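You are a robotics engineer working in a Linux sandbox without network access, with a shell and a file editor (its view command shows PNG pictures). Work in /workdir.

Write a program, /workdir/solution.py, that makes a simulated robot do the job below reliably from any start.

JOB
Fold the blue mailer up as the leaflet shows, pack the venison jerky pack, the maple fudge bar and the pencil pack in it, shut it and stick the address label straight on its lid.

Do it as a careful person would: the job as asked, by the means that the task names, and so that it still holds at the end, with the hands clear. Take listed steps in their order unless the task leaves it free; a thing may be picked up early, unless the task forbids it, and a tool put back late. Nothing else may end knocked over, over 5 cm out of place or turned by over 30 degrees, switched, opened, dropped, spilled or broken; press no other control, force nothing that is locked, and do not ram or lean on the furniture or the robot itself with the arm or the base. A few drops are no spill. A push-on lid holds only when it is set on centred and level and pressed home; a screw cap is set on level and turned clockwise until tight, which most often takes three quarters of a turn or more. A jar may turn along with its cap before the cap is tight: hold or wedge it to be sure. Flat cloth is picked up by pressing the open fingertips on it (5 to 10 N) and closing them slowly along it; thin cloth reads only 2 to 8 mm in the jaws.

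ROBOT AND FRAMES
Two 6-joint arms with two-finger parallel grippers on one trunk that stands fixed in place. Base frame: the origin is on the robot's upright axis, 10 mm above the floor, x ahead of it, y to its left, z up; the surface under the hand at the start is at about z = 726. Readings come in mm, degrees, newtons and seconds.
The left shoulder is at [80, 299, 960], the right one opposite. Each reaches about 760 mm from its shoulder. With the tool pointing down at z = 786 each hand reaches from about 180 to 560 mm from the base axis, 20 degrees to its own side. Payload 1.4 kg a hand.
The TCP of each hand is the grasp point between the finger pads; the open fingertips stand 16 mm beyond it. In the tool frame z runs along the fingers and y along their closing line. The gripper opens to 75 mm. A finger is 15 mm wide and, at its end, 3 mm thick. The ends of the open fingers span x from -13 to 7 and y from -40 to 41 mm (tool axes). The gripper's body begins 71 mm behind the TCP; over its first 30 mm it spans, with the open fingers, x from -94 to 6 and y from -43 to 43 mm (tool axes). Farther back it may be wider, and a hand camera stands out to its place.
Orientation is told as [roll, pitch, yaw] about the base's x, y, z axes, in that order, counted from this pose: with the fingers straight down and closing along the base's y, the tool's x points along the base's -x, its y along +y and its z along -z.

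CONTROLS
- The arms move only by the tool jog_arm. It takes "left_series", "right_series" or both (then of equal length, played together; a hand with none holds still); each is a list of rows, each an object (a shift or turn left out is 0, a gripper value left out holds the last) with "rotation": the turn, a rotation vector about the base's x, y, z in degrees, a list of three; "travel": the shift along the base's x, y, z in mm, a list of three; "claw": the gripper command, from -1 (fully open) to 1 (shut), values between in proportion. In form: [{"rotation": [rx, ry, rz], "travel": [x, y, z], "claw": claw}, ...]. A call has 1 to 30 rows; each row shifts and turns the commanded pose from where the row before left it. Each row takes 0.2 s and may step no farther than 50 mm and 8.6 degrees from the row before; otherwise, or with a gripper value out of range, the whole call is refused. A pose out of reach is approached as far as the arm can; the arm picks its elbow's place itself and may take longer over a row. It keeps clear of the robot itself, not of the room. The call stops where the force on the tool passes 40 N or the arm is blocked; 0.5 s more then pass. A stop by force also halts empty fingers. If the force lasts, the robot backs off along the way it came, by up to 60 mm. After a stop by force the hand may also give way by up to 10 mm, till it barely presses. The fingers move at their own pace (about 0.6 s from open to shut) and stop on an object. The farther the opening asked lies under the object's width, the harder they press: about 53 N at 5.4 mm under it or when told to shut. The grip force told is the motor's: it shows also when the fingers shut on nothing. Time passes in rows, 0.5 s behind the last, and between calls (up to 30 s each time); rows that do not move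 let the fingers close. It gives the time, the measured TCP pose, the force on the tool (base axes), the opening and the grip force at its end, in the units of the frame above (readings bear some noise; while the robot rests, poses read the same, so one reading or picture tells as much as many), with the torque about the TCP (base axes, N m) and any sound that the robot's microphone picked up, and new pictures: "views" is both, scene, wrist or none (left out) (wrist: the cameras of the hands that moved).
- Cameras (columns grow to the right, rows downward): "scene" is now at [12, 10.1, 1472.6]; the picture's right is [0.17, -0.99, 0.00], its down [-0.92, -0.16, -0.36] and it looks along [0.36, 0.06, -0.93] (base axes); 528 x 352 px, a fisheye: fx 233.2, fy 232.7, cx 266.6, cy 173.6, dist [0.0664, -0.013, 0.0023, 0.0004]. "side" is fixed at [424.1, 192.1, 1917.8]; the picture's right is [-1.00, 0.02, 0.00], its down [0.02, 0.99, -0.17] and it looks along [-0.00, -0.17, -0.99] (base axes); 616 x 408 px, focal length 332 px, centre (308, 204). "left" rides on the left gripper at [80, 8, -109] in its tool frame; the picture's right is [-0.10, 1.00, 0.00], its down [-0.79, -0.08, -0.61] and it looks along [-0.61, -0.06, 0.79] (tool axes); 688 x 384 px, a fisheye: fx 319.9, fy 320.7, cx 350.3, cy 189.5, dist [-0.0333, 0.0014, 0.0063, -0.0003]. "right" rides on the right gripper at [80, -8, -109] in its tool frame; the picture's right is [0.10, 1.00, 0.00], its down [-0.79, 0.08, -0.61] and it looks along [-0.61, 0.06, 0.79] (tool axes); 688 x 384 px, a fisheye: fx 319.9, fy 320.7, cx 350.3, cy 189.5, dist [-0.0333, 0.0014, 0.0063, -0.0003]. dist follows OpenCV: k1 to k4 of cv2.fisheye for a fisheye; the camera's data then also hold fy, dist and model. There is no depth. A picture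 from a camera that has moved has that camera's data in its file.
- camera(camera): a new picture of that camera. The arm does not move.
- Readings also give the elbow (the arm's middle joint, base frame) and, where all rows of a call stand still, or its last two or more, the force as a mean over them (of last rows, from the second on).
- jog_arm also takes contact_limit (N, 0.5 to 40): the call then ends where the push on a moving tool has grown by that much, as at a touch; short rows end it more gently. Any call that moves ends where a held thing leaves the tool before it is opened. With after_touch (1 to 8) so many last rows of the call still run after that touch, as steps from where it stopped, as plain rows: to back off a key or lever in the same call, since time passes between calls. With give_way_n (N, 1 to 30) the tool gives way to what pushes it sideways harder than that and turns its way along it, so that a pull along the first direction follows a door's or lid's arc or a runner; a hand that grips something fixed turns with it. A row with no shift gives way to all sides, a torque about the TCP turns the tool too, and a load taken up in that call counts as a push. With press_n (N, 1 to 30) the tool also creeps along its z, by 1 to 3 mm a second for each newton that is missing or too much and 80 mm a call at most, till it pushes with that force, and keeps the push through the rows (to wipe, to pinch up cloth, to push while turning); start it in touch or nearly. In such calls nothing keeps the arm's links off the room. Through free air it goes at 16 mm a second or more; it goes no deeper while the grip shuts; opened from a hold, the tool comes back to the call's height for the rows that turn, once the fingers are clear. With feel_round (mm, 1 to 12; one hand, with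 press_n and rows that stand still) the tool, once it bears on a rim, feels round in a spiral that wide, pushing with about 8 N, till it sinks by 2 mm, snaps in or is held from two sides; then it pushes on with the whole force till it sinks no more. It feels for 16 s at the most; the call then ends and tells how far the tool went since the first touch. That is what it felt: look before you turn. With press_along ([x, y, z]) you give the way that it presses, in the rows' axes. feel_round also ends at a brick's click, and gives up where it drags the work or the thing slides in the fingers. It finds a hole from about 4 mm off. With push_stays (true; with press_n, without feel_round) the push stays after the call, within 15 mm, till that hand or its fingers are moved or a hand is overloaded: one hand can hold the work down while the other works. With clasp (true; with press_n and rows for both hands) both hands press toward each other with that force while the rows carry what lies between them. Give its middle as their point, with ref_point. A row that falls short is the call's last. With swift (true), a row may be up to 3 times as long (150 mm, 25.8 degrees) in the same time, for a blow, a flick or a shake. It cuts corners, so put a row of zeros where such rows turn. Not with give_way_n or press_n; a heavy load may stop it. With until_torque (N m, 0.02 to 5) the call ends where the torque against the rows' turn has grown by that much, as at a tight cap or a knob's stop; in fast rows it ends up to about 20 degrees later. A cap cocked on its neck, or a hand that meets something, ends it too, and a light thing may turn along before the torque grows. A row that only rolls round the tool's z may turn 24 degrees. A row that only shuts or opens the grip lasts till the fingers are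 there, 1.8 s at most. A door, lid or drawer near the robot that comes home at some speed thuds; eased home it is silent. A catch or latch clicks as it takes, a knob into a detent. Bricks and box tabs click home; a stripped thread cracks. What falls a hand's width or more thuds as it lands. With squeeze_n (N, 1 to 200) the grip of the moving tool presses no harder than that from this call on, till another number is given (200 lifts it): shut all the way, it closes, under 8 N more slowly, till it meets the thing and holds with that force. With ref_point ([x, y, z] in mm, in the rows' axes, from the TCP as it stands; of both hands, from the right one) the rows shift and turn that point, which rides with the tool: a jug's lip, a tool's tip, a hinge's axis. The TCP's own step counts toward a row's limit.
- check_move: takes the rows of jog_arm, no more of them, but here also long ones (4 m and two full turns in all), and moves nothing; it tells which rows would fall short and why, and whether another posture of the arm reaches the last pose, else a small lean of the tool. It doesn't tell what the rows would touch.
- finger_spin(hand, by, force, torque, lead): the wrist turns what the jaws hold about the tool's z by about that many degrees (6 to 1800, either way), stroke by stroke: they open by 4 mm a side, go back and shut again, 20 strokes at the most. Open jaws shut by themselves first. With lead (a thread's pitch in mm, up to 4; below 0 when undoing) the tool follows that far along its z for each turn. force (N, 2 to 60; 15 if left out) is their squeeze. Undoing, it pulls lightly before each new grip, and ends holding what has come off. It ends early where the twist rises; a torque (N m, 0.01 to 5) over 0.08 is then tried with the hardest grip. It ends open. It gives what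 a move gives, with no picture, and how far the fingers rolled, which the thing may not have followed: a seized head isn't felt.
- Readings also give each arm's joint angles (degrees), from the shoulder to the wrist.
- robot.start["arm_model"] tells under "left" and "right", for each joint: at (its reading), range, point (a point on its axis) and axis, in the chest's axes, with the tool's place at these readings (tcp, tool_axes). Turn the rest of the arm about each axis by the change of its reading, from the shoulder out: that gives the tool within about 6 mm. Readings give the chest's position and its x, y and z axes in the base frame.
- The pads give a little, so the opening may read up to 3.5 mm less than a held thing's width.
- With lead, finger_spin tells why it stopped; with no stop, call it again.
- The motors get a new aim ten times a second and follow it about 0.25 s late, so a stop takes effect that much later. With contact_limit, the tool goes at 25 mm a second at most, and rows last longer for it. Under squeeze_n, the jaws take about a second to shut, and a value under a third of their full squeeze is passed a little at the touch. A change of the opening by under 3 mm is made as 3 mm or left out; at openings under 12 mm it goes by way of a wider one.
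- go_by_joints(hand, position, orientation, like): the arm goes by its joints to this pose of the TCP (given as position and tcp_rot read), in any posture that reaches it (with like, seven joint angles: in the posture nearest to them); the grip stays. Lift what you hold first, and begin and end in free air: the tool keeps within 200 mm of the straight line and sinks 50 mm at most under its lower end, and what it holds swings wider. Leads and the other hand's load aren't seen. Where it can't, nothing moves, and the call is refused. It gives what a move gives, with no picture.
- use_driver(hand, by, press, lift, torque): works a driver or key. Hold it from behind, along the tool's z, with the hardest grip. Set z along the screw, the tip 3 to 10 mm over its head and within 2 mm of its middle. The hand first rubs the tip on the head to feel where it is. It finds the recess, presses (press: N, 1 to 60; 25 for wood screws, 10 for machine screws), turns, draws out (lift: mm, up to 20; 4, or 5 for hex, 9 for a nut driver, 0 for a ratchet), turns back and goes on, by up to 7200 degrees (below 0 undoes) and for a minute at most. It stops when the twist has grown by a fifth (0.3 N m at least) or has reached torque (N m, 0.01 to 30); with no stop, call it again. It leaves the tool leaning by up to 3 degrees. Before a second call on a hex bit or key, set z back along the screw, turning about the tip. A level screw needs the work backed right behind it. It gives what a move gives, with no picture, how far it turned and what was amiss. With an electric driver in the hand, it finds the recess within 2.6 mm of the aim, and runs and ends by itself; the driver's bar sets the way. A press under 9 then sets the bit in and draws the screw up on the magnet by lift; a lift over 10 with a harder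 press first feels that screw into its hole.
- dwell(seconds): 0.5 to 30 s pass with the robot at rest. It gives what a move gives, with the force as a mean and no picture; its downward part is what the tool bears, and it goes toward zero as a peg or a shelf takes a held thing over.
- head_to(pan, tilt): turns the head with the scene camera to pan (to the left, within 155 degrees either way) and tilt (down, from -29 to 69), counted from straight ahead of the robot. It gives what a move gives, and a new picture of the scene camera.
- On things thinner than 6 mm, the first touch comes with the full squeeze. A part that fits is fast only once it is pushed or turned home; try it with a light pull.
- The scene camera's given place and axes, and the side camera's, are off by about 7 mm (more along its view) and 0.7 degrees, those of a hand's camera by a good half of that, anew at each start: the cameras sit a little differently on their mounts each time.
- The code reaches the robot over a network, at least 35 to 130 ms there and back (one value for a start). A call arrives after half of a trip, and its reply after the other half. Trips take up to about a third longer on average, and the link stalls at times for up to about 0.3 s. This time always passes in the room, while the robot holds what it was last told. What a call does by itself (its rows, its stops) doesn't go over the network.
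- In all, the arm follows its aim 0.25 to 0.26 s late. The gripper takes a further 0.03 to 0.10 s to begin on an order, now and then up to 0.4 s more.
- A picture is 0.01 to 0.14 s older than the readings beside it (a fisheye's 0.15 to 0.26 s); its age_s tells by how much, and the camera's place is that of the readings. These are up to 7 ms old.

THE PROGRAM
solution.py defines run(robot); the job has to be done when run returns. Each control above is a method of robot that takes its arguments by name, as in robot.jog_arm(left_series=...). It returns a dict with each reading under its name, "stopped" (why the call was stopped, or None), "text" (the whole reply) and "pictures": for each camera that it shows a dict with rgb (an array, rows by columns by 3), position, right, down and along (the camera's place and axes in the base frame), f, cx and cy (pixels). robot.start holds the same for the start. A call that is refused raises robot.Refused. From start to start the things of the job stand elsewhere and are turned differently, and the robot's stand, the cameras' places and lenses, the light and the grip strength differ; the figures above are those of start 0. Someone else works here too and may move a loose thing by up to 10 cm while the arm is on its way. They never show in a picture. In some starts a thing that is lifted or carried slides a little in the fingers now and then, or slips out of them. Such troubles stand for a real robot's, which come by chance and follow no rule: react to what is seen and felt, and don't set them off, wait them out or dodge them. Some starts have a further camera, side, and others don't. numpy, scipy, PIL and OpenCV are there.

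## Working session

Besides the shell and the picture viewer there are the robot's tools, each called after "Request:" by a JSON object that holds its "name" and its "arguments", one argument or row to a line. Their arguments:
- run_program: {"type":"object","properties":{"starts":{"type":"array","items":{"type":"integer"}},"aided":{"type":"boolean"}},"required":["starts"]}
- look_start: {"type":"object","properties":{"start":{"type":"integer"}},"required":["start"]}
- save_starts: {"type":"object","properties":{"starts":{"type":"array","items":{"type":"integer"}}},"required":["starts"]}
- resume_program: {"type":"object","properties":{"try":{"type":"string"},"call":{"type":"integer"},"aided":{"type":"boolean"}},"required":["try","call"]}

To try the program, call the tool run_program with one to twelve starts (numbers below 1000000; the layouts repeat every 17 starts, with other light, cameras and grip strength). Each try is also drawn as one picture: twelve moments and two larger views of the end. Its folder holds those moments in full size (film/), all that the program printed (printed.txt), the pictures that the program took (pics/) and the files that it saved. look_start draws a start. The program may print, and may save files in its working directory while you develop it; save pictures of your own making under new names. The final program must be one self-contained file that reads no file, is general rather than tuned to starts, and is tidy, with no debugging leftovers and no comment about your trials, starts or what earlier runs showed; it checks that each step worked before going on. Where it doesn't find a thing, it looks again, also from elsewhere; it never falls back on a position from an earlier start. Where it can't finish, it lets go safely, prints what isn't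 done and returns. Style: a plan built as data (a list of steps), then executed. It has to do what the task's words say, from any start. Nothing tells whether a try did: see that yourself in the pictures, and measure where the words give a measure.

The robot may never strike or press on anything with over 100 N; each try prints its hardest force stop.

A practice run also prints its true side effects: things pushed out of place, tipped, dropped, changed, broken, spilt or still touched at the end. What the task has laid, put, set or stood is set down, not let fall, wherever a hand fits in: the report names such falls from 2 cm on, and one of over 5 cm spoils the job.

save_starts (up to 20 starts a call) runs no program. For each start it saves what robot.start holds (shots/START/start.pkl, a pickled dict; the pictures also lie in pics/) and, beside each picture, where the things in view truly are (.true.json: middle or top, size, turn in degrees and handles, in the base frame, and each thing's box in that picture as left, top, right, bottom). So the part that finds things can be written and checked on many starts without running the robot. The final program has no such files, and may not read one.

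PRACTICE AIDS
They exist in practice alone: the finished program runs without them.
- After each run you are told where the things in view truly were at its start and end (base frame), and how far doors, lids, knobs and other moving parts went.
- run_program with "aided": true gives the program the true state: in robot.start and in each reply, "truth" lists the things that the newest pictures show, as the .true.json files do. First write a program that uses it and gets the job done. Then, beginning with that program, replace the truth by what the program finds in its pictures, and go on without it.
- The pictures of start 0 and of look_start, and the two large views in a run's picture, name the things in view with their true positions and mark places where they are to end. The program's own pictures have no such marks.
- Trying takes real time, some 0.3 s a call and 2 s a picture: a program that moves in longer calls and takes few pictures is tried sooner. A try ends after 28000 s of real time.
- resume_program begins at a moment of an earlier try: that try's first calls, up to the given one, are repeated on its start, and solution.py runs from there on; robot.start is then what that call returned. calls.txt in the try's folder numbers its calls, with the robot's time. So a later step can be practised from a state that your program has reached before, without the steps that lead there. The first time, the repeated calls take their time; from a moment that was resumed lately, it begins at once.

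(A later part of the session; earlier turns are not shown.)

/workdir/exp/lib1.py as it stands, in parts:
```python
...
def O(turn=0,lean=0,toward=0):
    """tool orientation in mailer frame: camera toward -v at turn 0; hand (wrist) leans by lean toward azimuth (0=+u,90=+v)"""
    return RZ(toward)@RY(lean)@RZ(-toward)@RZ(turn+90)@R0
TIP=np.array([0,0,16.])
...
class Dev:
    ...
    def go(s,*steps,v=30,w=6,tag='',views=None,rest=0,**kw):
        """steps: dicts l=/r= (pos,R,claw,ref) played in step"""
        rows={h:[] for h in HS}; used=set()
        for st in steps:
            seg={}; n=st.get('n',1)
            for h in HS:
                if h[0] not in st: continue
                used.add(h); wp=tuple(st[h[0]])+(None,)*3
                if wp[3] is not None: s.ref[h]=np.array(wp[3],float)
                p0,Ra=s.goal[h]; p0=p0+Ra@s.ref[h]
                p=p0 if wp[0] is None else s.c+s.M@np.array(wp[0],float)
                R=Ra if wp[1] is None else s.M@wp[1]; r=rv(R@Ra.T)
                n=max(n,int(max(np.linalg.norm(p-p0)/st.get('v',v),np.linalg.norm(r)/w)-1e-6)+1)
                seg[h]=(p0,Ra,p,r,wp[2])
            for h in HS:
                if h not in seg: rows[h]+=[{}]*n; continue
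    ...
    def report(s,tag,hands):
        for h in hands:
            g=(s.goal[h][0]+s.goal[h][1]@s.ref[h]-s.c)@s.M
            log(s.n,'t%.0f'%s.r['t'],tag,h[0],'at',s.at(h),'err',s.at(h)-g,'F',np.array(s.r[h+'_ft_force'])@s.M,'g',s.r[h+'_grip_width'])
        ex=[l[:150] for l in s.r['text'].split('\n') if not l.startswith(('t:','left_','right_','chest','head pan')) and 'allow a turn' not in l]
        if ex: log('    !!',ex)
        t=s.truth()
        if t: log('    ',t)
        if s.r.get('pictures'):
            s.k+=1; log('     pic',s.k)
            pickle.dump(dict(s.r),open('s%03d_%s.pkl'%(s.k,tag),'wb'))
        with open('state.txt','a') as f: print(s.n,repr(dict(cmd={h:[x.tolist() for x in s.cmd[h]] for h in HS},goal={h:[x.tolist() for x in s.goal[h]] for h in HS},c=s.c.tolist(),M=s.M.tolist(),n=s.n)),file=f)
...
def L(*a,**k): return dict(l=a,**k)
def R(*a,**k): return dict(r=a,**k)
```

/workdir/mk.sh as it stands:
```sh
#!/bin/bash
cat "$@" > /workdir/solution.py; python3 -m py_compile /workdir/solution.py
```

```bash
cd /workdir; cat runs/007*/log.txt | grep -v pic; python3 show.py 007 3 0.7 1:l 5:l 7:l 9:l 11:l 12:l
```

```text
1 t3 a l at [-263.    -0.6  121.9] err [-1.  -0.6  1.9] F [-1.9 -3.6  0.3] g 0.0
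1 t3 a r at [50.  -0.3 61.4] err [-0.  -0.3  1.4] F [-1.5  0.7  0.6] g 0.0
2 t5 press r at [49.8 -0.8  1.7] err [-0.2 -0.8  7.7] F [ 2.4 -0.9 15.4] g 0.0
3 t7  l at [-262.9  -59.8   16.2] err [-0.9  0.2  1.2] F [0.5 2.2 0.2] g 0.0
4 t8 v l at [-262.8  -60.5    5.2] err [-0.8 -0.5  1.2] F [-0.7 -0.1  1.6] g 0.0
5 t10 v l at [-263.2  -60.5    1.6] err [-1.2 -0.5  0.6] F [-1.3 -0.7  1.9] g 0.0
6 t11 v l at [-262.7  -60.4   -0.3] err [-0.7 -0.4  1.7] F [-0.4 -2.2  9.4] g 0.0
7 t12 v l at [-262.8  -60.7   -0.7] err [-0.8 -0.7  4.3] F [-0.6 -0.1 17.3] g 0.0
8 t13  l at [-263.4  -61.    14.6] err [-1.4 -1.  -0.4] F [ 0.9  2.3 -2.4] g 0.0
9 t15  l at [-262.8  -59.4   15.6] err [-0.8  0.6  0.6] F [ 0.4 -1.6  1. ] g 0.0
10 t16 y25 l at [-262.6  -60.5    5.2] err [-0.6 -0.5  1.2] F [-0.6  0.1  1.8] g 0.0
11 t17 y25 l at [-262.8  -60.7    2.2] err [-0.8 -0.7  1.2] F [0.7 0.4 1.8] g 0.0
12 t19 y25 l at [-262.5  -60.8    0.2] err [-0.5 -0.8  2.2] F [-1.9  1.   7.2] g 0.0
13 t20 y25 l at [-262.1  -61.    -0.2] err [-0.1 -1.   4.8] F [-3.3  1.5 13.7] g 0.0
14 t21  l at [-262.1  -61.    15.3] err [-0.1 -1.   0.3] F [-0.2  1.2 -3.3] g 0.0
15 t23  l at [-262.   -59.9   15.1] err [0.  0.1 0.1] F [-2.  -3.   1.5] g 0.0
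16 t24 x25 l at [-261.4  -61.3    5.6] err [ 0.6 -1.3  1.6] F [-0.6  1.   1.4] g 0.0
17 t25 x25 l at [-261.8  -61.4    3.3] err [ 0.2 -1.4  2.3] F [-0.3 -1.4  1.7] g 0.0
18 t27 x25 l at [-262.3  -61.5    3. ] err [-0.3 -1.5  5. ] F [ 0.5 -0.   6.5] g 0.0
19 t28 x25 l at [-262.   -61.9    2.5] err [-0.  -1.9  7.5] F [ 0.3  3.4 11.4] g 0.0
20 t29  l at [-261.9  -59.6   14.7] err [ 0.1  0.4 -0.3] F [-0.2  3.6 -2.5] g 0.0
21 t31  l at [-262.5  -61.    15.2] err [-0.5 -1.   0.2] F [-0.3  1.9 -2.4] g 0.0
    !! ["left hand out of reach, approached as far as the arm can: row 7 (row 7: the arm would meet the robot's body; short by 1.0 mm and 3.0 degrees)"]
22 t32 x-25 l at [-262.5  -61.    15.2] err [-0.5 -1.  11.2] F [-0.7  3.3 -2.2] g 0.0
    !! ["left hand out of reach, approached as far as the arm can: row 1 (row 1: the arm would meet the robot's body; short by 11.0 mm and 0.0 degrees)"]
23 t32 x-25 l at [-262.5  -61.    15.2] err [-0.5 -1.  14.2] F [-0.1  2.5 -1.9] g 0.0
    !! ["left hand out of reach, approached as far as the arm can: row 1 (row 1: the arm would meet the robot's body; short by 14.0 mm and 0.0 degrees)"]
24 t33 x-25 l at [-262.5  -61.    15.2] err [-0.5 -1.  17.2] F [ 0.5  2.  -1.6] g 0.0
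    !! ["left hand out of reach, approached as far as the arm can: row 1 (row 1: the arm would meet the robot's body; short by 17.0 mm and 0.0 degrees)"]
25 t34 x-25 l at [-262.5  -61.    15.2] err [-0.5 -1.  20.2] F [-0.3  2.4 -1.2] g 0.0
    !! ["left hand out of reach, approached as far as the arm can: row 1 (row 1: the arm would meet the robot's body; short by 21.0 mm and 0.0 degrees)"]
26 t35  l at [-262.5  -61.    15.2] err [-0.5 -1.   0.2] F [-0.5  1.9 -1.8] g 0.0
    !! ["left hand out of reach, approached as far as the arm can: row 1 (row 1: the arm would meet the robot's body; short by 1.0 mm and 5.0 degrees)"]
27 t37 dn l at [-257.     0.1    2.9] err [-1.   0.1  1.4] F [-0.3 -1.2  1.7] g 0.0
28 t38 in l at [-254.3   -0.     2.6] err [-2.3 -0.   0.1] F [-0.6  1.8 -1. ] g 0.0
29 t40 in l at [-250.4   -0.1    2.8] err [-2.4 -0.1  0.3] F [-1.5  1.8 -1.6] g 0.0
30 t41 in l at [-249.6   -0.1    1.3] err [-5.6 -0.1 -1.2] F [-4.8  1.9  1.1] g 0.0
31 t42 in l at [-249.3   -0.2    1.4] err [-9.3 -0.2 -1.1] F [-7.7  1.7  3. ] g 0.0
32 t43 up l at [-249.1   -0.4    2.1] err [-9.7 -0.4 -2.9] F [-5.5  1.9 -1.9] g 0.0
33 t45 up l at [-249.3   -0.2    3.9] err [-10.3  -0.2  -4.1] F [-4.8 -1.3 -1.2] g 0.0
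     low=1
34 t46 up l at [-241.4    0.3   10.4] err [-2.9  0.3 -1.6] F [-0.6  0.  -1.8] g 0.0
     liw=1 lwt=1 low=0
35 t48 up l at [-240.9    0.5   18.3] err [-3.4  0.5 -1.7] F [-1.1  2.  -1.9] g 0.0
36 t51 in l at [-222.4   -0.8   19.4] err [-2.4 -0.8 -0.6] F [-1.1  1.3 -2.6] g 0.0
37 t54 in l at [-180.4   -0.8   57.8] err [-0.4 -0.8 -2.2] F [-1.1  0.9 -1.3] g 0.0
38 t56 out l at [-280.9   -0.5   60.1] err [-0.9 -0.5  0.1] F [ 1.  -1.7  1.5] g 0.0
```

View /workdir/v/a.png

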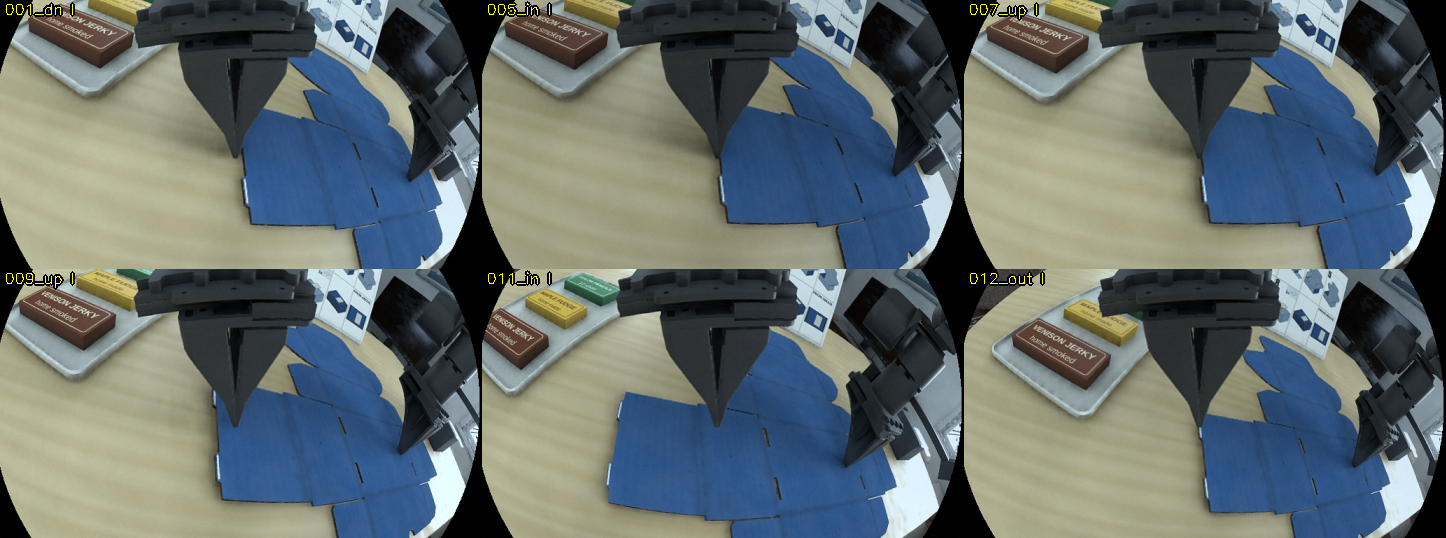

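```bash
cd /workdir; cat > exp/e1.py <<'E'
def run(robot):
    d=Dev(robot)
    o=O(0,35,180)
    d.go(dict(l=([-256,0,120],O(),0),r=([60,0,60],O(),0)),tag='a')
    d.go(dict(r=([60,0,10],),l=([-255,0,15],o)),R([60,0,-6],v=5),tag='press',rest=2)
    d.go(L([-255,0,1.5],v=5),L([-255,0,1.5]),L([-242,0,2.5],v=5),L([-242,0,2.5]),L([-243,0,14],v=6),L([-256,0,14]),tag='stroke',views='wrist')
    d.go(L([-255,0,1.5],v=5),L([-255,0,1.5]),L([-238,0,2.5],v=5),tag='under',views='wrist')
    d.go(L([-230,0,14],v=4),tag='under',views='wrist')
    d.go(L([-210,0,20],v=4),tag='under',views='wrist')
    d.go(L([-256,0,4],v=10),tag='out',views='wrist')
    d.go(L(),rest=25,tag='wait',views='wrist')
    d.go(L([-220,0,5],v=10),L([-170,0,10],v=10),tag='in',views='wrist')
    d.go(L([-256,0,5],v=10),tag='out',views='wrist')
    d.go(L([-170,0,10],v=20),L([-125,0,50],v=10),tag='in',views='wrist')
    d.go(L([-200,0,15],v=20),tag='out',views='wrist')
    d.go(L([-125,0,50],v=20),L([-101,0,60],v=10),rest=3,tag='in',views='wrist')
    d.go(L([-200,0,15],v=20),tag='out',views='wrist')
    d.go(L(),rest=25,tag='wait',views='wrist')
    d.go(L([-125,0,50],v=20),L([-101,0,60],v=10),L([-80,0,58],v=10),rest=3,tag='in',views='wrist')
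    d.go(L([-200,0,35],v=20),tag='out',views='wrist')
    d.go(L(),rest=25,tag='wait',views='wrist')
    robot.dwell(seconds=30)
    d.go(L(),tag='wait',views='wrist')
    d.go(L([-125,0,50],O(0,50,180),v=20),L([-101,0,60],v=10),L([-80,0,58],v=10),L([-55,0,46],v=10),rest=3,tag='in',views='wrist')
    d.go(L([-80,0,58],v=10),L([-200,0,35],v=20),tag='out',views='wrist')
    robot.dwell(seconds=30)
    d.go(L(),tag='wait',views='wrist')
E
./mk.sh exp/cal11.py exp/lib1.py exp/e1.py
```

```text
(no output)
```

Request:
{"name": "run_program", "arguments": {
  "starts": [11],
  "aided": true
}}

```text
start 11: the program crashed; ended at 16 s after 7 calls; force stops 0; side effects: camp box is still touched; picture: runs/008_start11/film.png
truly, at the start (base frame, mm): blue mailer middle [352.0, -4.0, 727.0], turned -89.0 degrees; venison jerky pack middle [437.0, 415.0, 738.0], turned -109.0 degrees; blue mailer inside top [356.0, -4.0, 729.0], turned -89.0 degrees; maple fudge bar middle [512.0, 386.0, 738.0], turned -111.0 degrees; pencil pack middle [586.0, 357.0, 738.0], turned -113.0 degrees; address label middle [381.0, -385.0, 801.0], turned -88.0 degrees; blue mailer front wall middle [256.0, -6.0, 727.0], turned to 0.0 degrees (shut 90.0, open 0.0); blue mailer right front ear middle [260.0, -127.0, 727.0], turned to -0.0 degrees (shut 90.0, open 0.0); blue mailer left front ear middle [255.0, 116.0, 727.0], turned to -0.0 degrees (shut 90.0, open 0.0); blue mailer right outer wall middle [354.0, -139.0, 727.0], turned to -0.0 degrees (shut 90.0, open 0.0); blue mailer left outer wall middle [349.0, 131.0, 727.0], turned to -0.0 degrees (shut 90.0, open 0.0); blue mailer right wall top middle [355.0, -179.0, 727.0], turned to 0.0 degrees (shut 90.0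, open 0.0); blue mailer back wall middle [447.0, -2.0, 727.0], turned to -0.0 degrees (shut 90.0, open 0.0); blue mailer right back ear middle [448.0, -123.0, 727.0], turned to 0.0 degrees (shut 90.0, open 0.0); blue mailer left wall top middle [348.0, 171.0, 727.0], turned to 0.0 degrees (shut 90.0, open 0.0); blue mailer right inner wall middle [356.0, -218.0, 727.0], turned to 0.0 degrees (shut 90.0, open 0.0)
truly, at the end (base frame, mm): blue mailer middle [352.0, -5.0, 727.0], turned -89.0 degrees; venison jerky pack middle [437.0, 415.0, 738.0], turned -109.0 degrees; blue mailer inside top [356.0, -5.0, 729.0], turned -89.0 degrees; maple fudge bar middle [512.0, 386.0, 738.0], turned -111.0 degrees; pencil pack middle [586.0, 357.0, 738.0], turned -113.0 degrees; address label middle [381.0, -385.0, 801.0], turned -88.0 degrees; blue mailer left inner wall middle [347.0, 209.0, 727.0], turned to -0.0 degrees (shut 90.0, open 0.0); blue mailer right outer wall middle [355.0, -140.0, 727.0], turned to 0.0 degrees (shut 90.0, open 0.0); blue mailer left wall top middle [348.0, 170.0, 727.0], turned to -0.0 degrees (shut 90.0, open 0.0); blue mailer front wall middle [256.0, -7.0, 727.0], turned to 0.0 degrees (shut 90.0, open 0.0); blue mailer back wall middle [447.0, -3.0, 727.0], turned to 0.0 degrees (shut 90.0, open 0.0); blue mailer right back ear middle [448.0, -125.0, 727.0], turned to 0.0 degrees (shut 90.0, open 0.0); blue mailer right front ear middle [260.0, -129.0, 727.0], turned to 0.0 degrees (shut 90.0, open 0.0); blue mailer right wall top middle [355.0, -180.0, 727.0], turned to 0.0 degrees (shut 90.0, open 0.0); blue mailer left outer wall middle [349.0, 130.0, 727.0], turned to 0.0 degrees (shut 90.0, open 0.0); blue mailer right inner wall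 middle [356.0, -219.0, 727.0], turned to 0.0 degrees (shut 90.0, open 0.0)
truly, parts that move: blue mailer front wall turns from 90 (shut) to 0 (open) degrees: 0 at the start, 0 to 0 on the way, 0 at the end; blue mailer right front ear turns from 90 (shut) to 0 (open) degrees: -0 at the start, -0 to -0 on the way, 0 at the end; blue mailer left front ear turns from 90 (shut) to 0 (open) degrees: -0 at the start, -0 to -0 on the way, 0 at the end; blue mailer right outer wall turns from 90 (shut) to 0 (open) degrees: -0 at the start, -0 to -0 on the way, 0 at the end; blue mailer left outer wall turns from 90 (shut) to 0 (open) degrees: -0 at the start, -0 to -0 on the way, 0 at the end; blue mailer right wall top turns from 90 (shut) to 0 (open) degrees: 0 at the start, 0 to 0 on the way, 0 at the end; blue mailer back wall turns from 90 (shut) to 0 (open) degrees: -0 at the start, -0 to -0 on the way, 0 at the end; blue mailer right back ear turns from 90 (shut) to 0 (open) degrees: 0 at the start, 0 to 0 on the way, 0 at the end
Traceback (most recent call last):
  File "solution.py", line 151, in run
    d.go(L(),rest=25,tag='wait',views='wrist')
    ~~~~^^^^^^^^^^^^^^^^^^^^^^^^^^^^^^^^^^^^^^
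  File "solution.py", line 88, in go
    if wp[3] is not None: s.ref[h]=np.array(wp[3],float)
       ~~^^^
IndexError: tuple index out of range
```

```bash
cd /workdir; cat runs/008*/log.txt | grep -v pic; python3 show.py 008 3 0.7 1:l 2:l 4:l 7:l 11:l 12:l 14:l 18:l 20:l
```

```text
1 t3 a l at [-257.7   -1.6  121.8] err [-1.7 -1.6  1.8] F [-1.8 -3.6  0.3] g 0.0
1 t3 a r at [59.4 -0.8 60.9] err [-0.6 -0.8  0.9] F [ 1.4 -3.3  1.4] g 0.0
2 t6 press l at [-255.1   -0.2   15. ] err [-0.1 -0.2 -0. ] F [ 0.9 -1.8  1.4] g 0.0
2 t6 press r at [58.8 -1.1  1.7] err [-1.2 -1.1  7.7] F [ 0.9 -0.2 15. ] g 0.0
3 t9 stroke l at [-257.7    1.5   12.6] err [-1.7  1.5 -1.4] F [ 1.9 -2.6  1.2] g 0.0
4 t11 under l at [-248.8   -0.     1. ] err [-10.8  -0.   -1.5] F [-11.5   2.2  10.3] g 0.0
5 t12 under l at [-233.4    0.4   11.5] err [-3.4  0.4 -2.5] F [-1.5  1.7 -2.9] g 0.0
     blue m[352.0, -5.0, 727.0] y-89.0 t0
6 t14 under l at [-212.5   -1.4   18.6] err [-2.5 -1.4 -1.4] F [-0.8  2.7 -3. ] g 0.0
7 t16 out l at [-256.7    1.8    4. ] err [-0.7  1.8 -0. ] F [ 1.3 -3.3  1.7] g 0.0
```

View /workdir/v/a.png

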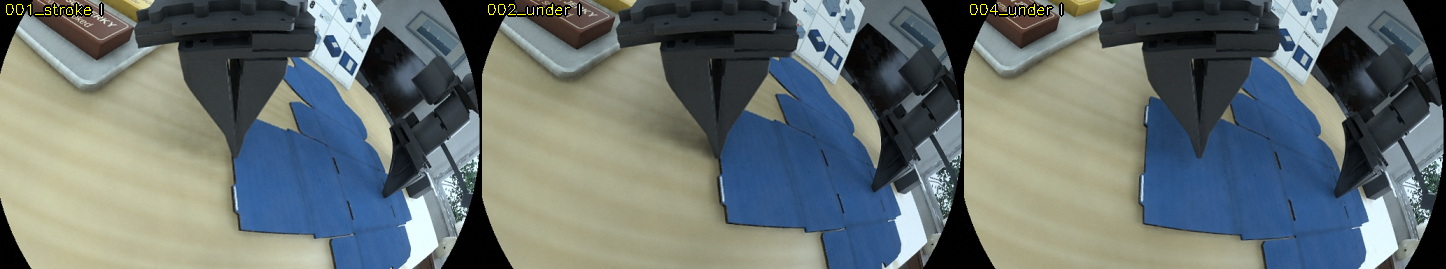

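```bash
cd /workdir; sed -i 's/+(None,)\*3/+(None,)*4/' exp/lib1.py; cat > exp/e1.py <<'E'
def run(robot):
    d=Dev(robot)
    d.go(dict(l=([-256,0,120],O(),0),r=([60,0,60],O(),0)),tag='a')
    d.go(dict(r=([60,0,10],)),R([60,0,-8],v=5),tag='press',rest=2)
    for name,o,g,ref in (('out8',O(0,8,180),0,TIP),('out16',O(0,16,180),0,TIP),('pad4',O(0,4,180),70,[0,35,16]),('pad10',O(0,10,180),70,[0,35,16]),('cam3',O(-90,3,180),0,[6,0,16]),('cam12',O(-90,12,180),0,[6,0,16])):
        d.go(L([-255,0,25],o,g,ref),L([-255,0,8]),L([-254,0,0.5],v=5),L(),L([-241,0,2],v=5),L(),tag=name)
        d.go(L([-241,0,13],v=6),tag='stroke',views='wrist')
        d.go(L([-241,0,8]),L([-260,0,8]),tag='off',views='wrist')
        d.go(L([-260,0,35]),L([-235,0,35]),L([-235,0,3],v=10),L(),L([-235,0,25]),tag='flat',views='wrist')
E
./mk.sh exp/cal11.py exp/lib1.py exp/e1.py
```

```text
(no output)
```

Request:
{"name": "run_program", "arguments": {
  "starts": [11],
  "aided": true
}}

```text
start 11: the program ran to its end; ended at 49 s after 26 calls; force stops 0; side effects: camp box is still touched; picture: runs/009_start11/film.png
truly, at the start (base frame, mm): blue mailer middle [352.0, -4.0, 727.0], turned -89.0 degrees; venison jerky pack middle [437.0, 415.0, 738.0], turned -109.0 degrees; blue mailer inside top [356.0, -4.0, 729.0], turned -89.0 degrees; maple fudge bar middle [512.0, 386.0, 738.0], turned -111.0 degrees; pencil pack middle [586.0, 357.0, 738.0], turned -113.0 degrees; address label middle [381.0, -385.0, 801.0], turned -88.0 degrees; blue mailer front wall middle [256.0, -6.0, 727.0], turned to 0.0 degrees (shut 90.0, open 0.0); blue mailer right front ear middle [260.0, -127.0, 727.0], turned to -0.0 degrees (shut 90.0, open 0.0); blue mailer left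 front ear middle [255.0, 116.0, 727.0], turned to -0.0 degrees (shut 90.0, open 0.0); blue mailer right outer wall middle [354.0, -139.0, 727.0], turned to -0.0 degrees (shut 90.0, open 0.0); blue mailer left outer wall middle [349.0, 131.0, 727.0], turned to -0.0 degrees (shut 90.0, open 0.0); blue mailer right wall top middle [355.0, -179.0, 727.0], turned to 0.0 degrees (shut 90.0, open 0.0); blue mailer back wall middle [447.0, -2.0, 727.0], turned to -0.0 degrees (shut 90.0, open 0.0); blue mailer right back ear middle [448.0, -123.0, 727.0], turned to 0.0 degrees (shut 90.0, open 0.0); blue mailer left wall top middle [348.0, 171.0, 727.0], turned to 0.0 degrees (shut 90.0, open 0.0); blue mailer right inner wall middle [356.0, -218.0, 727.0], turned to 0.0 degrees (shut 90.0, open 0.0)
truly, at the end (base frame, mm): blue mailer middle [352.0, -4.0, 727.0], turned -89.0 degrees; venison jerky pack middle [437.0, 415.0, 738.0], turned -109.0 degrees; blue mailer inside top [356.0, -4.0, 729.0], turned -89.0 degrees; maple fudge bar middle [512.0, 386.0, 738.0], turned -111.0 degrees; pencil pack middle [586.0, 357.0, 738.0], turned -113.0 degrees; address label middle [381.0, -385.0, 801.0], turned -88.0 degrees; blue mailer left inner wall middle [348.0, 210.0, 727.0], turned to -0.0 degrees (shut 90.0, open 0.0); blue mailer left wall top middle [348.0, 171.0, 727.0], turned to -0.0 degrees (shut 90.0, open 0.0); blue mailer right outer wall middle [354.0, -139.0, 727.0], turned to 0.0 degrees (shut 90.0, open 0.0); blue mailer left outer wall middle [349.0, 131.0, 727.0], turned to 0.0 degrees (shut 90.0, open 0.0); blue mailer right back ear middle [448.0, -123.0, 727.0], turned to 0.0 degrees (shut 90.0, open 0.0); blue mailer right front ear middle [260.0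, -127.0, 727.0], turned to 0.0 degrees (shut 90.0, open 0.0); blue mailer back wall middle [447.0, -2.0, 727.0], turned to 0.0 degrees (shut 90.0, open 0.0); blue mailer front wall middle [256.0, -6.0, 727.0], turned to 0.0 degrees (shut 90.0, open 0.0); blue mailer right wall top middle [355.0, -179.0, 727.0], turned to -0.0 degrees (shut 90.0, open 0.0); blue mailer left front ear middle [255.0, 116.0, 727.0], turned to -0.0 degrees (shut 90.0, open 0.0)
truly, parts that move: blue mailer front wall turns from 90 (shut) to 0 (open) degrees: 0 at the start, 0 to 0 on the way, 0 at the end; blue mailer right front ear turns from 90 (shut) to 0 (open) degrees: -0 at the start, -0 to -0 on the way, 0 at the end; blue mailer left front ear turns from 90 (shut) to 0 (open) degrees: -0 at the start, -0 to -0 on the way, -0 at the end; blue mailer right outer wall turns from 90 (shut) to 0 (open) degrees: -0 at the start, -0 to -0 on the way, 0 at the end; blue mailer left outer wall turns from 90 (shut) to 0 (open) degrees: -0 at the start, -0 to 3 on the way, 0 at the end; blue mailer right wall top turns from 90 (shut) to 0 (open) degrees: 0 at the start, 0 to 0 on the way, -0 at the end; blue mailer back wall turns from 90 (shut) to 0 (open) degrees: -0 at the start, -0 to -0 on the way, 0 at the end; blue mailer right back ear turns from 90 (shut) to 0 (open) degrees: 0 at the start, 0 to 0 on the way, 0 at the end
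```

```bash
cd /workdir; cat runs/009*/log.txt | grep -v pic
```

```text
1 t3 a l at [-257.    -1.9  121.5] err [-1.  -1.9  1.5] F [-1.8 -3.4  0.4] g 0.0
1 t3 a r at [59.2  0.1 61.6] err [-0.8  0.1  1.6] F [-1.9  1.4  0.5] g 0.0
2 t5 press r at [59.6 -1.2  1.3] err [-0.4 -1.2  9.3] F [ 1.4  0.5 18.2] g 0.0
3 t8 out8 l at [-249.6   -1.     1.5] err [-8.6 -1.  -0.5] F [-3.9 -2.8  1.8] g 0.0
4 t9 stroke l at [-249.3   -0.8   10.4] err [-8.3 -0.8 -2.6] F [-2.9 -0.1 -2.3] g 0.0
     liw=1 lwt=1 low=2
5 t10 off l at [-261.1   -1.4    8.2] err [-1.1 -1.4  0.2] F [0.1 2.6 0.2] g 0.0
     low=0
6 t12 flat l at [-237.4   -1.1   24.3] err [-2.4 -1.1 -0.7] F [ 0.5  2.4 -3. ] g 0.0
     lwt=0
7 t15 out16 l at [-249.4   -1.7    1. ] err [-8.4 -1.7 -1. ] F [-5.2 -0.8  2.2] g 0.0
8 t16 stroke l at [-249.    -1.4   10.4] err [-8.  -1.4 -2.6] F [-2.7  0.3 -1.7] g 0.0
     liw=1 lwt=1 low=3
9 t17 off l at [-262.5    0.7    8.1] err [-2.5  0.7  0.1] F [ 0.6 -3.1  0.9] g 0.0
     low=0
10 t19 flat l at [-237.    -0.4   22.4] err [-2.  -0.4 -2.6] F [ 0.2  0.9 -2.3] g 0.0
     liw=0 lwt=-0
11 t22 pad4 l at [-247.4    0.1    2.5] err [-6.4  0.1  0.5] F [-3.3 -2.2  0.8] g 70.2
12 t23 stroke l at [-247.     0.5   11.2] err [-6.   0.5 -1.8] F [-2.8  0.6 -1.7] g 70.2
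     liw=1 lwt=1 low=2
13 t24 off l at [-261.5   -2.6    7. ] err [-1.5 -2.6 -1. ] F [ 1.2  4.2 -1.1] g 70.2
     low=0
14 t26 flat l at [-236.1   -0.7   23.4] err [-1.1 -0.7 -1.6] F [ 0.2 -0.5 -1.8] g 70.2
     lwt=0
15 t28 pad10 l at [-247.4   -0.8    2.2] err [-6.4 -0.8  0.2] F [-3.8 -1.4  0.8] g 70.2
16 t29 stroke l at [-247.    -0.5   11.9] err [-6.  -0.5 -1.1] F [-1.9  0.7 -2.7] g 70.2
     liw=1 lwt=1 low=3
17 t30 off l at [-263.1   -1.3    7.3] err [-3.1 -1.3 -0.7] F [0.3 1.9 0.3] g 70.2
     low=0
18 t32 flat l at [-237.1    0.2   24.3] err [-2.1  0.2 -0.7] F [ 0.4  2.4 -2.9] g 70.2
     liw=1 lwt=0
19 t38 cam3 l at [-246.2    0.4    3.1] err [-5.2  0.4  1.1] F [-1.7 -1.8  2.2] g 0.0
     liw=-0
20 t39 stroke l at [-242.9    1.4   10.8] err [-1.9  1.4 -2.2] F [ 0.9  1.2 -2.3] g 0.0
21 t40 off l at [-262.5   -0.7    7. ] err [-2.5 -0.7 -1. ] F [ 1.   2.1 -1.3] g 0.0
22 t42 flat l at [-237.6    0.3   23.5] err [-2.6  0.3 -1.5] F [ 1.   1.8 -2.1] g 0.0
23 t45 cam12 l at [-249.1   -0.6    2.6] err [-8.1 -0.6  0.6] F [-3.5 -2.1  4.5] g 0.0
24 t46 stroke l at [-243.9    1.8   10.5] err [-2.9  1.8 -2.5] F [-0.5  0.5 -1.6] g 0.0
25 t47 off l at [-261.3    2.2    7.2] err [-1.3  2.2 -0.8] F [ 0.9  0.3 -0.3] g 0.0
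26 t49 flat l at [-235.8   -0.    22.3] err [-0.8 -0.  -2.7] F [-0.4  0.1 -2.4] g 0.0
```

```bash
cd /workdir; cat > exp/e1.py <<'E'
def run(robot):
    d=Dev(robot)
    o=O(0,16,180)
    d.go(dict(l=([-256,0,120],O(),0),r=([60,0,60],O(),0)),tag='a')
    d.go(dict(r=([60,0,10],),l=([-255,0,15],o)),R([60,0,-8],v=5),tag='press',rest=2)
    d.go(L([-255,0,8]),L([-254,0,0.5],v=5),L(),L([-241,0,2],v=5),L(),L([-240,0,13],v=6),L([-237,0,26],v=6),tag='stroke',views='wrist')
    d.go(L([-232,0,40],O(0,25,180),v=6),tag='stroke',views='wrist')
    d.go(L([-226,0,40],O(0,35,180),v=6),tag='stroke',views='wrist')
    d.go(L([-256,0,40],v=15),L([-256,0,4],v=15),tag='out',views='wrist')
    d.go(L([-220,0,4],v=10),L([-170,0,10],v=10),tag='in',views='wrist')
    d.go(L([-256,0,5],v=20),tag='out',views='wrist')
    d.go(L([-170,0,10],v=20),L([-125,0,50],v=10),tag='in',views='wrist')
    d.go(L([-220,0,15],v=20),tag='out',views='wrist')
    d.go(L([-125,0,50],v=20),L([-101,0,60],v=10),rest=3,tag='in',views='wrist')
    d.go(L([-200,0,15],v=20),tag='out',views='wrist')
    d.go(L(),rest=25,tag='wait',views='wrist')
    d.go(L([-125,0,50],v=20),L([-101,0,60],v=10),L([-80,0,58],v=10),rest=3,tag='in',views='wrist')
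    d.go(L([-200,0,35],v=20),tag='out',views='wrist')
    robot.dwell(seconds=30)
    d.go(L(),tag='wait',views='wrist')
    d.go(L([-125,0,50],O(0,50,180),v=20),L([-101,0,60],v=10),L([-80,0,58],v=10),L([-55,0,46],v=10),rest=3,tag='in',views='wrist')
    d.go(L([-80,0,58],v=10),L([-200,0,35],v=20),tag='out',views='wrist')
    robot.dwell(seconds=30)
    d.go(L(),tag='wait',views='wrist')
    d.go(L([-125,0,50],O(0,50,180),v=20),L([-101,0,60],v=10),L([-80,0,58],v=10),L([-55,0,46],v=10),rest=3,tag='in',views='wrist')
    robot.dwell(seconds=30)
    d.go(L([-80,0,58],v=10),L([-200,0,35],v=20),tag='out',views='wrist')
E
./mk.sh exp/cal11.py exp/lib1.py exp/e1.py
```

```text
(no output)
```

Request:
{"name": "run_program", "arguments": {
  "starts": [11],
  "aided": true
}}

```text
start 11: the program ran to its end; ended at 143 s after 24 calls; force stops 1, the hardest at 41 N; side effects: camp box is still touched; picture: runs/010_start11/film.png
truly, at the start (base frame, mm): blue mailer middle [352.0, -4.0, 727.0], turned -89.0 degrees; venison jerky pack middle [437.0, 415.0, 738.0], turned -109.0 degrees; blue mailer inside top [356.0, -4.0, 729.0], turned -89.0 degrees; maple fudge bar middle [512.0, 386.0, 738.0], turned -111.0 degrees; pencil pack middle [586.0, 357.0, 738.0], turned -113.0 degrees; address label middle [381.0, -385.0, 801.0], turned -88.0 degrees; blue mailer front wall middle [256.0, -6.0, 727.0], turned to 0.0 degrees (shut 90.0, open 0.0); blue mailer right front ear middle [260.0, -127.0, 727.0], turned to -0.0 degrees (shut 90.0, open 0.0); blue mailer left front ear middle [255.0, 116.0, 727.0], turned to -0.0 degrees (shut 90.0, open 0.0); blue mailer right outer wall middle [354.0, -139.0, 727.0], turned to -0.0 degrees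 (shut 90.0, open 0.0); blue mailer left outer wall middle [349.0, 131.0, 727.0], turned to -0.0 degrees (shut 90.0, open 0.0); blue mailer right wall top middle [355.0, -179.0, 727.0], turned to 0.0 degrees (shut 90.0, open 0.0); blue mailer back wall middle [447.0, -2.0, 727.0], turned to -0.0 degrees (shut 90.0, open 0.0); blue mailer right back ear middle [448.0, -123.0, 727.0], turned to 0.0 degrees (shut 90.0, open 0.0); blue mailer left wall top middle [348.0, 171.0, 727.0], turned to 0.0 degrees (shut 90.0, open 0.0); blue mailer right inner wall middle [356.0, -218.0, 727.0], turned to 0.0 degrees (shut 90.0, open 0.0)
truly, at the end (base frame, mm): blue mailer middle [351.0, -35.0, 727.0], turned -89.0 degrees; venison jerky pack middle [437.0, 415.0, 738.0], turned -109.0 degrees; blue mailer inside top [355.0, -35.0, 729.0], turned -89.0 degrees; maple fudge bar middle [512.0, 386.0, 738.0], turned -111.0 degrees; pencil pack middle [586.0, 357.0, 738.0], turned -113.0 degrees; address label middle [381.0, -385.0, 801.0], turned -88.0 degrees; blue mailer left inner wall middle [345.0, 179.0, 727.0], turned to 0.1 degrees (shut 90.0, open 0.0); blue mailer left wall top middle [346.0, 140.0, 727.0], turned to -0.1 degrees (shut 90.0, open 0.0); blue mailer right outer wall middle [354.0, -170.0, 727.0], turned to 0.0 degrees (shut 90.0, open 0.0); blue mailer front wall middle [256.0, -37.0, 727.0], turned to 0.1 degrees (shut 90.0, open 0.0); blue mailer back wall middle [446.0, -33.0, 727.0], turned to -0.0 degrees (shut 90.0, open 0.0); blue mailer left outer wall middle [347.0, 100.0, 727.0], turned to 0.0 degrees (shut 90.0, open 0.0); blue mailer right front ear middle [260.0, -159.0, 727.0], turned to 0.0 degrees (shut 90.0, open 0.0); blue mailer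 right back ear middle [448.0, -154.0, 727.0], turned to 0.0 degrees (shut 90.0, open 0.0); blue mailer right wall top middle [355.0, -210.0, 727.0], turned to -0.0 degrees (shut 90.0, open 0.0); blue mailer left back ear middle [442.0, 89.0, 727.0], turned to 0.0 degrees (shut 90.0, open 0.0)
truly, parts that move: blue mailer front wall turns from 90 (shut) to 0 (open) degrees: 0 at the start, 0 to 0.1 on the way, 0.1 at the end; blue mailer right front ear turns from 90 (shut) to 0 (open) degrees: -0 at the start, -0 to -0 on the way, 0 at the end; blue mailer left front ear turns from 90 (shut) to 0 (open) degrees: -0 at the start, -0 to -0 on the way, 0 at the end; blue mailer right outer wall turns from 90 (shut) to 0 (open) degrees: -0 at the start, -0 to -0 on the way, 0 at the end; blue mailer left outer wall turns from 90 (shut) to 0 (open) degrees: -0 at the start, -0 to 5.1 on the way, 0 at the end; blue mailer right wall top turns from 90 (shut) to 0 (open) degrees: 0 at the start, 0 to 0 on the way, -0 at the end; blue mailer back wall turns from 90 (shut) to 0 (open) degrees: -0 at the start, -0 to -0 on the way, -0 at the end; blue mailer right back ear turns from 90 (shut) to 0 (open) degrees: 0 at the start, 0 to 0 on the way, 0 at the end
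```

```bash
cd /workdir; cat runs/010*/log.txt | grep -v pic; python3 show.py 010 3 0.7 2:l 4:l 8:l 10:l 13:l 16:l
```

```text
1 t3 a l at [-257.7   -1.6  121.8] err [-1.7 -1.6  1.8] F [-1.8 -3.6  0.3] g 0.0
1 t3 a r at [59.4 -0.8 60.9] err [-0.6 -0.8  0.9] F [ 1.4 -3.3  1.4] g 0.0
2 t6 press l at [-254.7    0.    14.4] err [ 0.3  0.  -0.6] F [ 0.8 -2.5  1.1] g 0.0
2 t6 press r at [58.6 -0.8  1.4] err [-1.4 -0.8  9.4] F [-0.1  1.2 16.9] g 0.0
3 t9 stroke l at [-247.5   -0.5   21.8] err [-10.5  -0.5  -4.2] F [-4.  -0.3 -1.8] g 0.0
     liw=5 lwt=5 low=3
4 t10 stroke l at [-243.9   -0.7   35.2] err [-11.9  -0.7  -4.8] F [-3.6  0.5 -1.8] g 0.0
     liw=8 lwt=8 low=5
5 t11 stroke l at [-227.2   -0.3   40.5] err [-1.2 -0.3  0.5] F [ 0.7 -1.5  2. ] g 0.0
     liw=-0 lwt=-0 low=0
6 t13 out l at [-257.1   -1.     5. ] err [-1.1 -1.   1. ] F [ 1.5 -1.9  2. ] g 0.0
7 t15 in l at [-217.7   -7.1    2.9] err [-47.7  -7.1  -7.1] F [-1.7  0.5  2.8] g 0.0
    !! ['stops so far: 1, the hardest at 41 N', 'stopped in row 10 (left hand): the force on the tool passed its limit at 41 N (the readings are from after the stop); the commanded pose is now the me']
     blue m[351.0, -35.0, 727.0] y-89.0 t0
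8 t16 out l at [-253.5    2.2    5. ] err [2.5 2.2 0. ] F [ 0.  -3.   1.3] g 0.0
    !! ['stops so far: 1, the hardest at 41 N']
9 t19 in l at [-120.3   -0.2   48.9] err [ 4.7 -0.2 -1.1] F [-0.4 -0.1 -1.6] g 0.0
    !! ['stops so far: 1, the hardest at 41 N']
10 t21 out l at [-217.6    2.1   14.9] err [ 2.4  2.1 -0.1] F [-0.  -0.5  1.9] g 0.0
    !! ['stops so far: 1, the hardest at 41 N']
11 t24 in l at [-96.9   0.1  60. ] err [ 4.1  0.1 -0. ] F [ 0.3  1.2 -2.5] g 0.0
    !! ['stops so far: 1, the hardest at 41 N']
12 t26 out l at [-196.8    0.6   15.9] err [3.2 0.6 0.9] F [ 1.  -0.4  1. ] g 0.0
    !! ['stops so far: 1, the hardest at 41 N']
13 t32 wait l at [-196.7    0.6   15.2] err [3.3 0.6 0.2] F [-1.5 -0.4  1.4] g 0.0
    !! ['stops so far: 1, the hardest at 41 N']
14 t35 in l at [-76.9  -0.8  60.1] err [ 3.1 -0.8  2.1] F [-0.3 -2.2  1.1] g 0.0
    !! ['stops so far: 1, the hardest at 41 N']
15 t37 out l at [-197.3    2.5   35.2] err [2.7 2.5 0.2] F [ 0.   2.  -1.3] g 0.0
    !! ['stops so far: 1, the hardest at 41 N']
16 t68 wait l at [-197.3    2.    35. ] err [ 2.7  2.  -0. ] F [-0.2  2.  -0.4] g 0.0
    !! ['stops so far: 1, the hardest at 41 N']
17 t72 in l at [-53.1   0.7  47.4] err [1.9 0.7 1.4] F [-1.  -1.7  1.1] g 0.0
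    !! ['stops so far: 1, the hardest at 41 N']
18 t75 out l at [-197.4    0.8   35.3] err [2.6 0.8 0.3] F [ 0.6 -2.5  1. ] g 0.0
    !! ['stops so far: 1, the hardest at 41 N']
19 t106 wait l at [-197.4    0.9   35.3] err [2.6 0.9 0.3] F [ 1.1 -2.2  2.3] g 0.0
    !! ['stops so far: 1, the hardest at 41 N']
20 t110 in l at [-52.4  -0.6  46.7] err [ 2.6 -0.6  0.7] F [-1.5 -2.6  2.1] g 0.0
    !! ['stops so far: 1, the hardest at 41 N']
21 t143 out l at [-198.4    1.5   34.2] err [ 1.6  1.5 -0.8] F [ 1.9 -2.9  1.7] g 0.0
    !! ['stops so far: 1, the hardest at 41 N']
```

View /workdir/v/a.png

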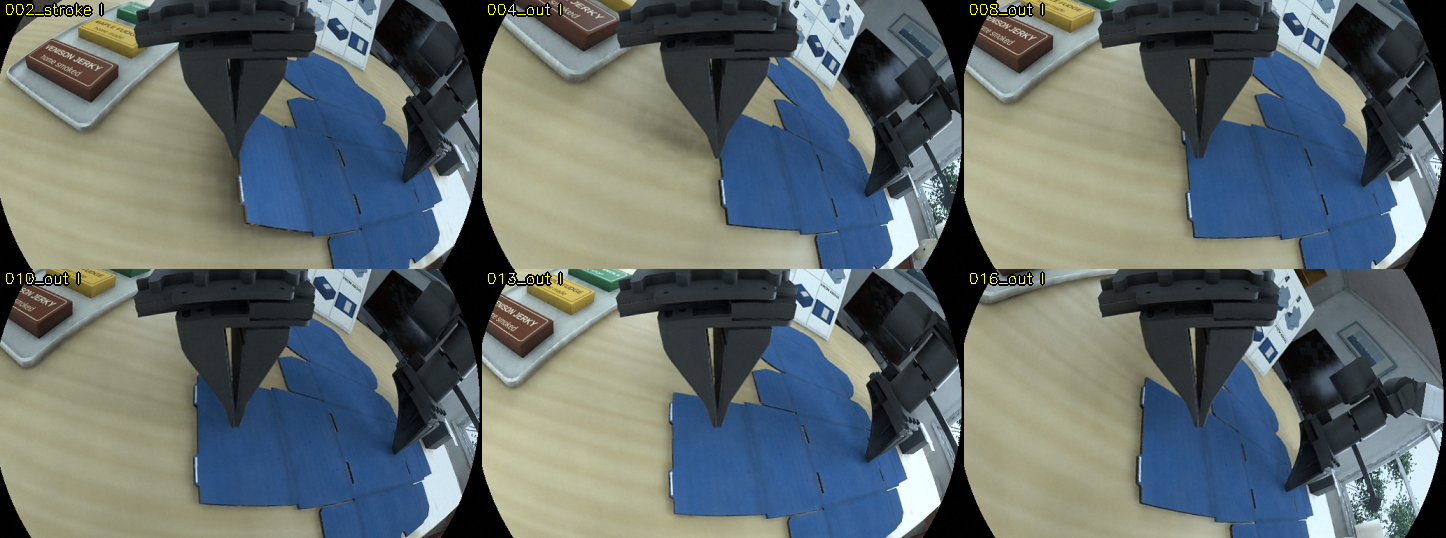

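```bash
cd /workdir; sed -i "s/'chest','head pan'))/'chest','head pan','stops so'))/" exp/lib1.py; cat > exp/e1.py <<'E'
def run(robot):
    d=Dev(robot)
    d.go(dict(l=([-158,200,60],O(),0),r=([60,190,60],O(0,25,0),0)),tag='a')
    d.go(dict(r=([60,190,10],),l=([-158,200,15],O(0,12,180))),R([60,190,-8],v=5),tag='press',rest=2)
    def P(a,r,n=0):
        a=np.radians(a); return [-87-r*np.cos(a)-n*np.sin(a),200,1.5+r*np.sin(a)-n*np.cos(a)]
    d.go(L([-158,200,8]),L([-157,200,0.5],v=5),L(),L([-143,200,2],v=5),L(),*[L(P(a,54),O(0,12-a*0.8,180)) for a in range(5,31,5)],tag='30',views='wrist')
    d.go(*[L(P(a,55),O(0,12-a*0.8,180)) for a in range(35,56,5)],tag='55',views='wrist')
    d.go(L(P(55,80)),tag='rel',views='wrist')
    if d.T['blue mailer left lid wing']['now']<8: return
    d.go(L([-165,200,30],O(0,45,180)),L([-160,200,5]),tag='dn',views='wrist')
    d.go(L([-135,200,6]),v=8)
    for A in (60,90,90,120,135):
        d.go(*[L(P(a,48,3)) for a in range(15,A+1,15)],rest=2,tag='to%d'%A,views='wrist')
        d.go(*[L(P(a,48,3)) for a in range(A-15,10,-15)],rest=2,tag='rel',views='wrist')
    robot.dwell(seconds=30)
    d.go(L(),tag='wait',views='wrist')
    d.go(*[L(P(a,48,3)) for a in range(15,A+1,15)],rest=2,tag='to%d'%A,views='wrist')
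    robot.dwell(seconds=30)
    d.go(*[L(P(a,48,3)) for a in range(A-15,10,-15)],rest=2,tag='rel',views='wrist')
E
./mk.sh exp/cal11.py exp/lib1.py exp/e1.py
```

```text
(no output)
```

Request:
{"name": "run_program", "arguments": {
  "starts": [11],
  "aided": true
}}

```text
start 11: the program ran to its end; ended at 8 s after 5 calls; force stops 0; side effects: none; picture: runs/011_start11/film.png
truly, at the start (base frame, mm): blue mailer middle [352.0, -4.0, 727.0], turned -89.0 degrees; venison jerky pack middle [437.0, 415.0, 738.0], turned -109.0 degrees; blue mailer inside top [356.0, -4.0, 729.0], turned -89.0 degrees; maple fudge bar middle [512.0, 386.0, 738.0], turned -111.0 degrees; pencil pack middle [586.0, 357.0, 738.0], turned -113.0 degrees; address label middle [381.0, -385.0, 801.0], turned -88.0 degrees; blue mailer front wall middle [256.0, -6.0, 727.0], turned to 0.0 degrees (shut 90.0, open 0.0); blue mailer right front ear middle [260.0, -127.0, 727.0], turned to -0.0 degrees (shut 90.0, open 0.0); blue mailer left front ear middle [255.0, 116.0, 727.0], turned to -0.0 degrees (shut 90.0, open 0.0); blue mailer right outer wall middle [354.0, -139.0, 727.0], turned to -0.0 degrees (shut 90.0, open 0.0); blue mailer left outer wall middle [349.0, 131.0, 727.0], turned to -0.0 degrees (shut 90.0, open 0.0); blue mailer right wall top middle [355.0, -179.0, 727.0], turned to 0.0 degrees (shut 90.0, open 0.0); blue mailer back wall middle [447.0, -2.0, 727.0], turned to -0.0 degrees (shut 90.0, open 0.0); blue mailer right back ear middle [448.0, -123.0, 727.0], turned to 0.0 degrees (shut 90.0, open 0.0); blue mailer left wall top middle [348.0, 171.0, 727.0], turned to 0.0 degrees (shut 90.0, open 0.0); blue mailer right inner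 wall middle [356.0, -218.0, 727.0], turned to 0.0 degrees (shut 90.0, open 0.0)
truly, at the end (base frame, mm): blue mailer middle [352.0, -4.0, 727.0], turned -89.0 degrees; venison jerky pack middle [437.0, 415.0, 738.0], turned -109.0 degrees; blue mailer inside top [356.0, -4.0, 729.0], turned -89.0 degrees; maple fudge bar middle [512.0, 386.0, 738.0], turned -111.0 degrees; pencil pack middle [586.0, 357.0, 738.0], turned -113.0 degrees; address label middle [381.0, -385.0, 801.0], turned -88.0 degrees; blue mailer left lid wing middle [539.0, 114.0, 727.0], turned to 0.0 degrees (shut 90.0, open 0.0); blue mailer right lid wing middle [543.0, -115.0, 727.0], turned to 0.0 degrees (shut 90.0, open 0.0); blue mailer lid middle [541.0, 0.0, 727.0], turned to -0.0 degrees (shut 90.0, open 0.0); blue mailer right back ear middle [448.0, -123.0, 727.0], turned to 0.0 degrees (shut 90.0, open 0.0); blue mailer back wall middle [447.0, -2.0, 727.0], turned to -0.0 degrees (shut 90.0, open 0.0); blue mailer left back ear middle [443.0, 119.0, 727.0], turned to 0.0 degrees (shut 90.0, open 0.0); blue mailer tuck flap middle [631.0, 2.0, 727.0], turned to -0.0 degrees (shut 90.0, open 0.0); blue mailer left wall top middle [348.0, 171.0, 727.0], turned to 0.0 degrees (shut 90.0, open 0.0); blue mailer right outer wall middle [354.0, -139.0, 727.0], turned to -0.0 degrees (shut 90.0, open 0.0); blue mailer left outer wall middle [349.0, 131.0, 727.0], turned to -0.0 degrees (shut 90.0, open 0.0)
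truly, parts that move: blue mailer front wall turns from 90 (shut) to 0 (open) degrees: 0 at the start, 0 to 0 on the way, 0 at the end; blue mailer right front ear turns from 90 (shut) to 0 (open) degrees: -0 at the start, -0 to -0 on the way, -0 at the end; blue mailer left front ear turns from 90 (shut) to 0 (open) degrees: -0 at the start, -0 to -0 on the way, -0 at the end; blue mailer right outer wall turns from 90 (shut) to 0 (open) degrees: -0 at the start, -0 to -0 on the way, -0 at the end; blue mailer left outer wall turns from 90 (shut) to 0 (open) degrees: -0 at the start, -0 to -0 on the way, -0 at the end; blue mailer right wall top turns from 90 (shut) to 0 (open) degrees: 0 at the start, 0 to 0 on the way, 0 at the end; blue mailer back wall turns from 90 (shut) to 0 (open) degrees: -0 at the start, -0 to -0 on the way, -0 at the end; blue mailer right back ear turns from 90 (shut) to 0 (open) degrees: 0 at the start, 0 to 0 on the way, 0 at the end
```

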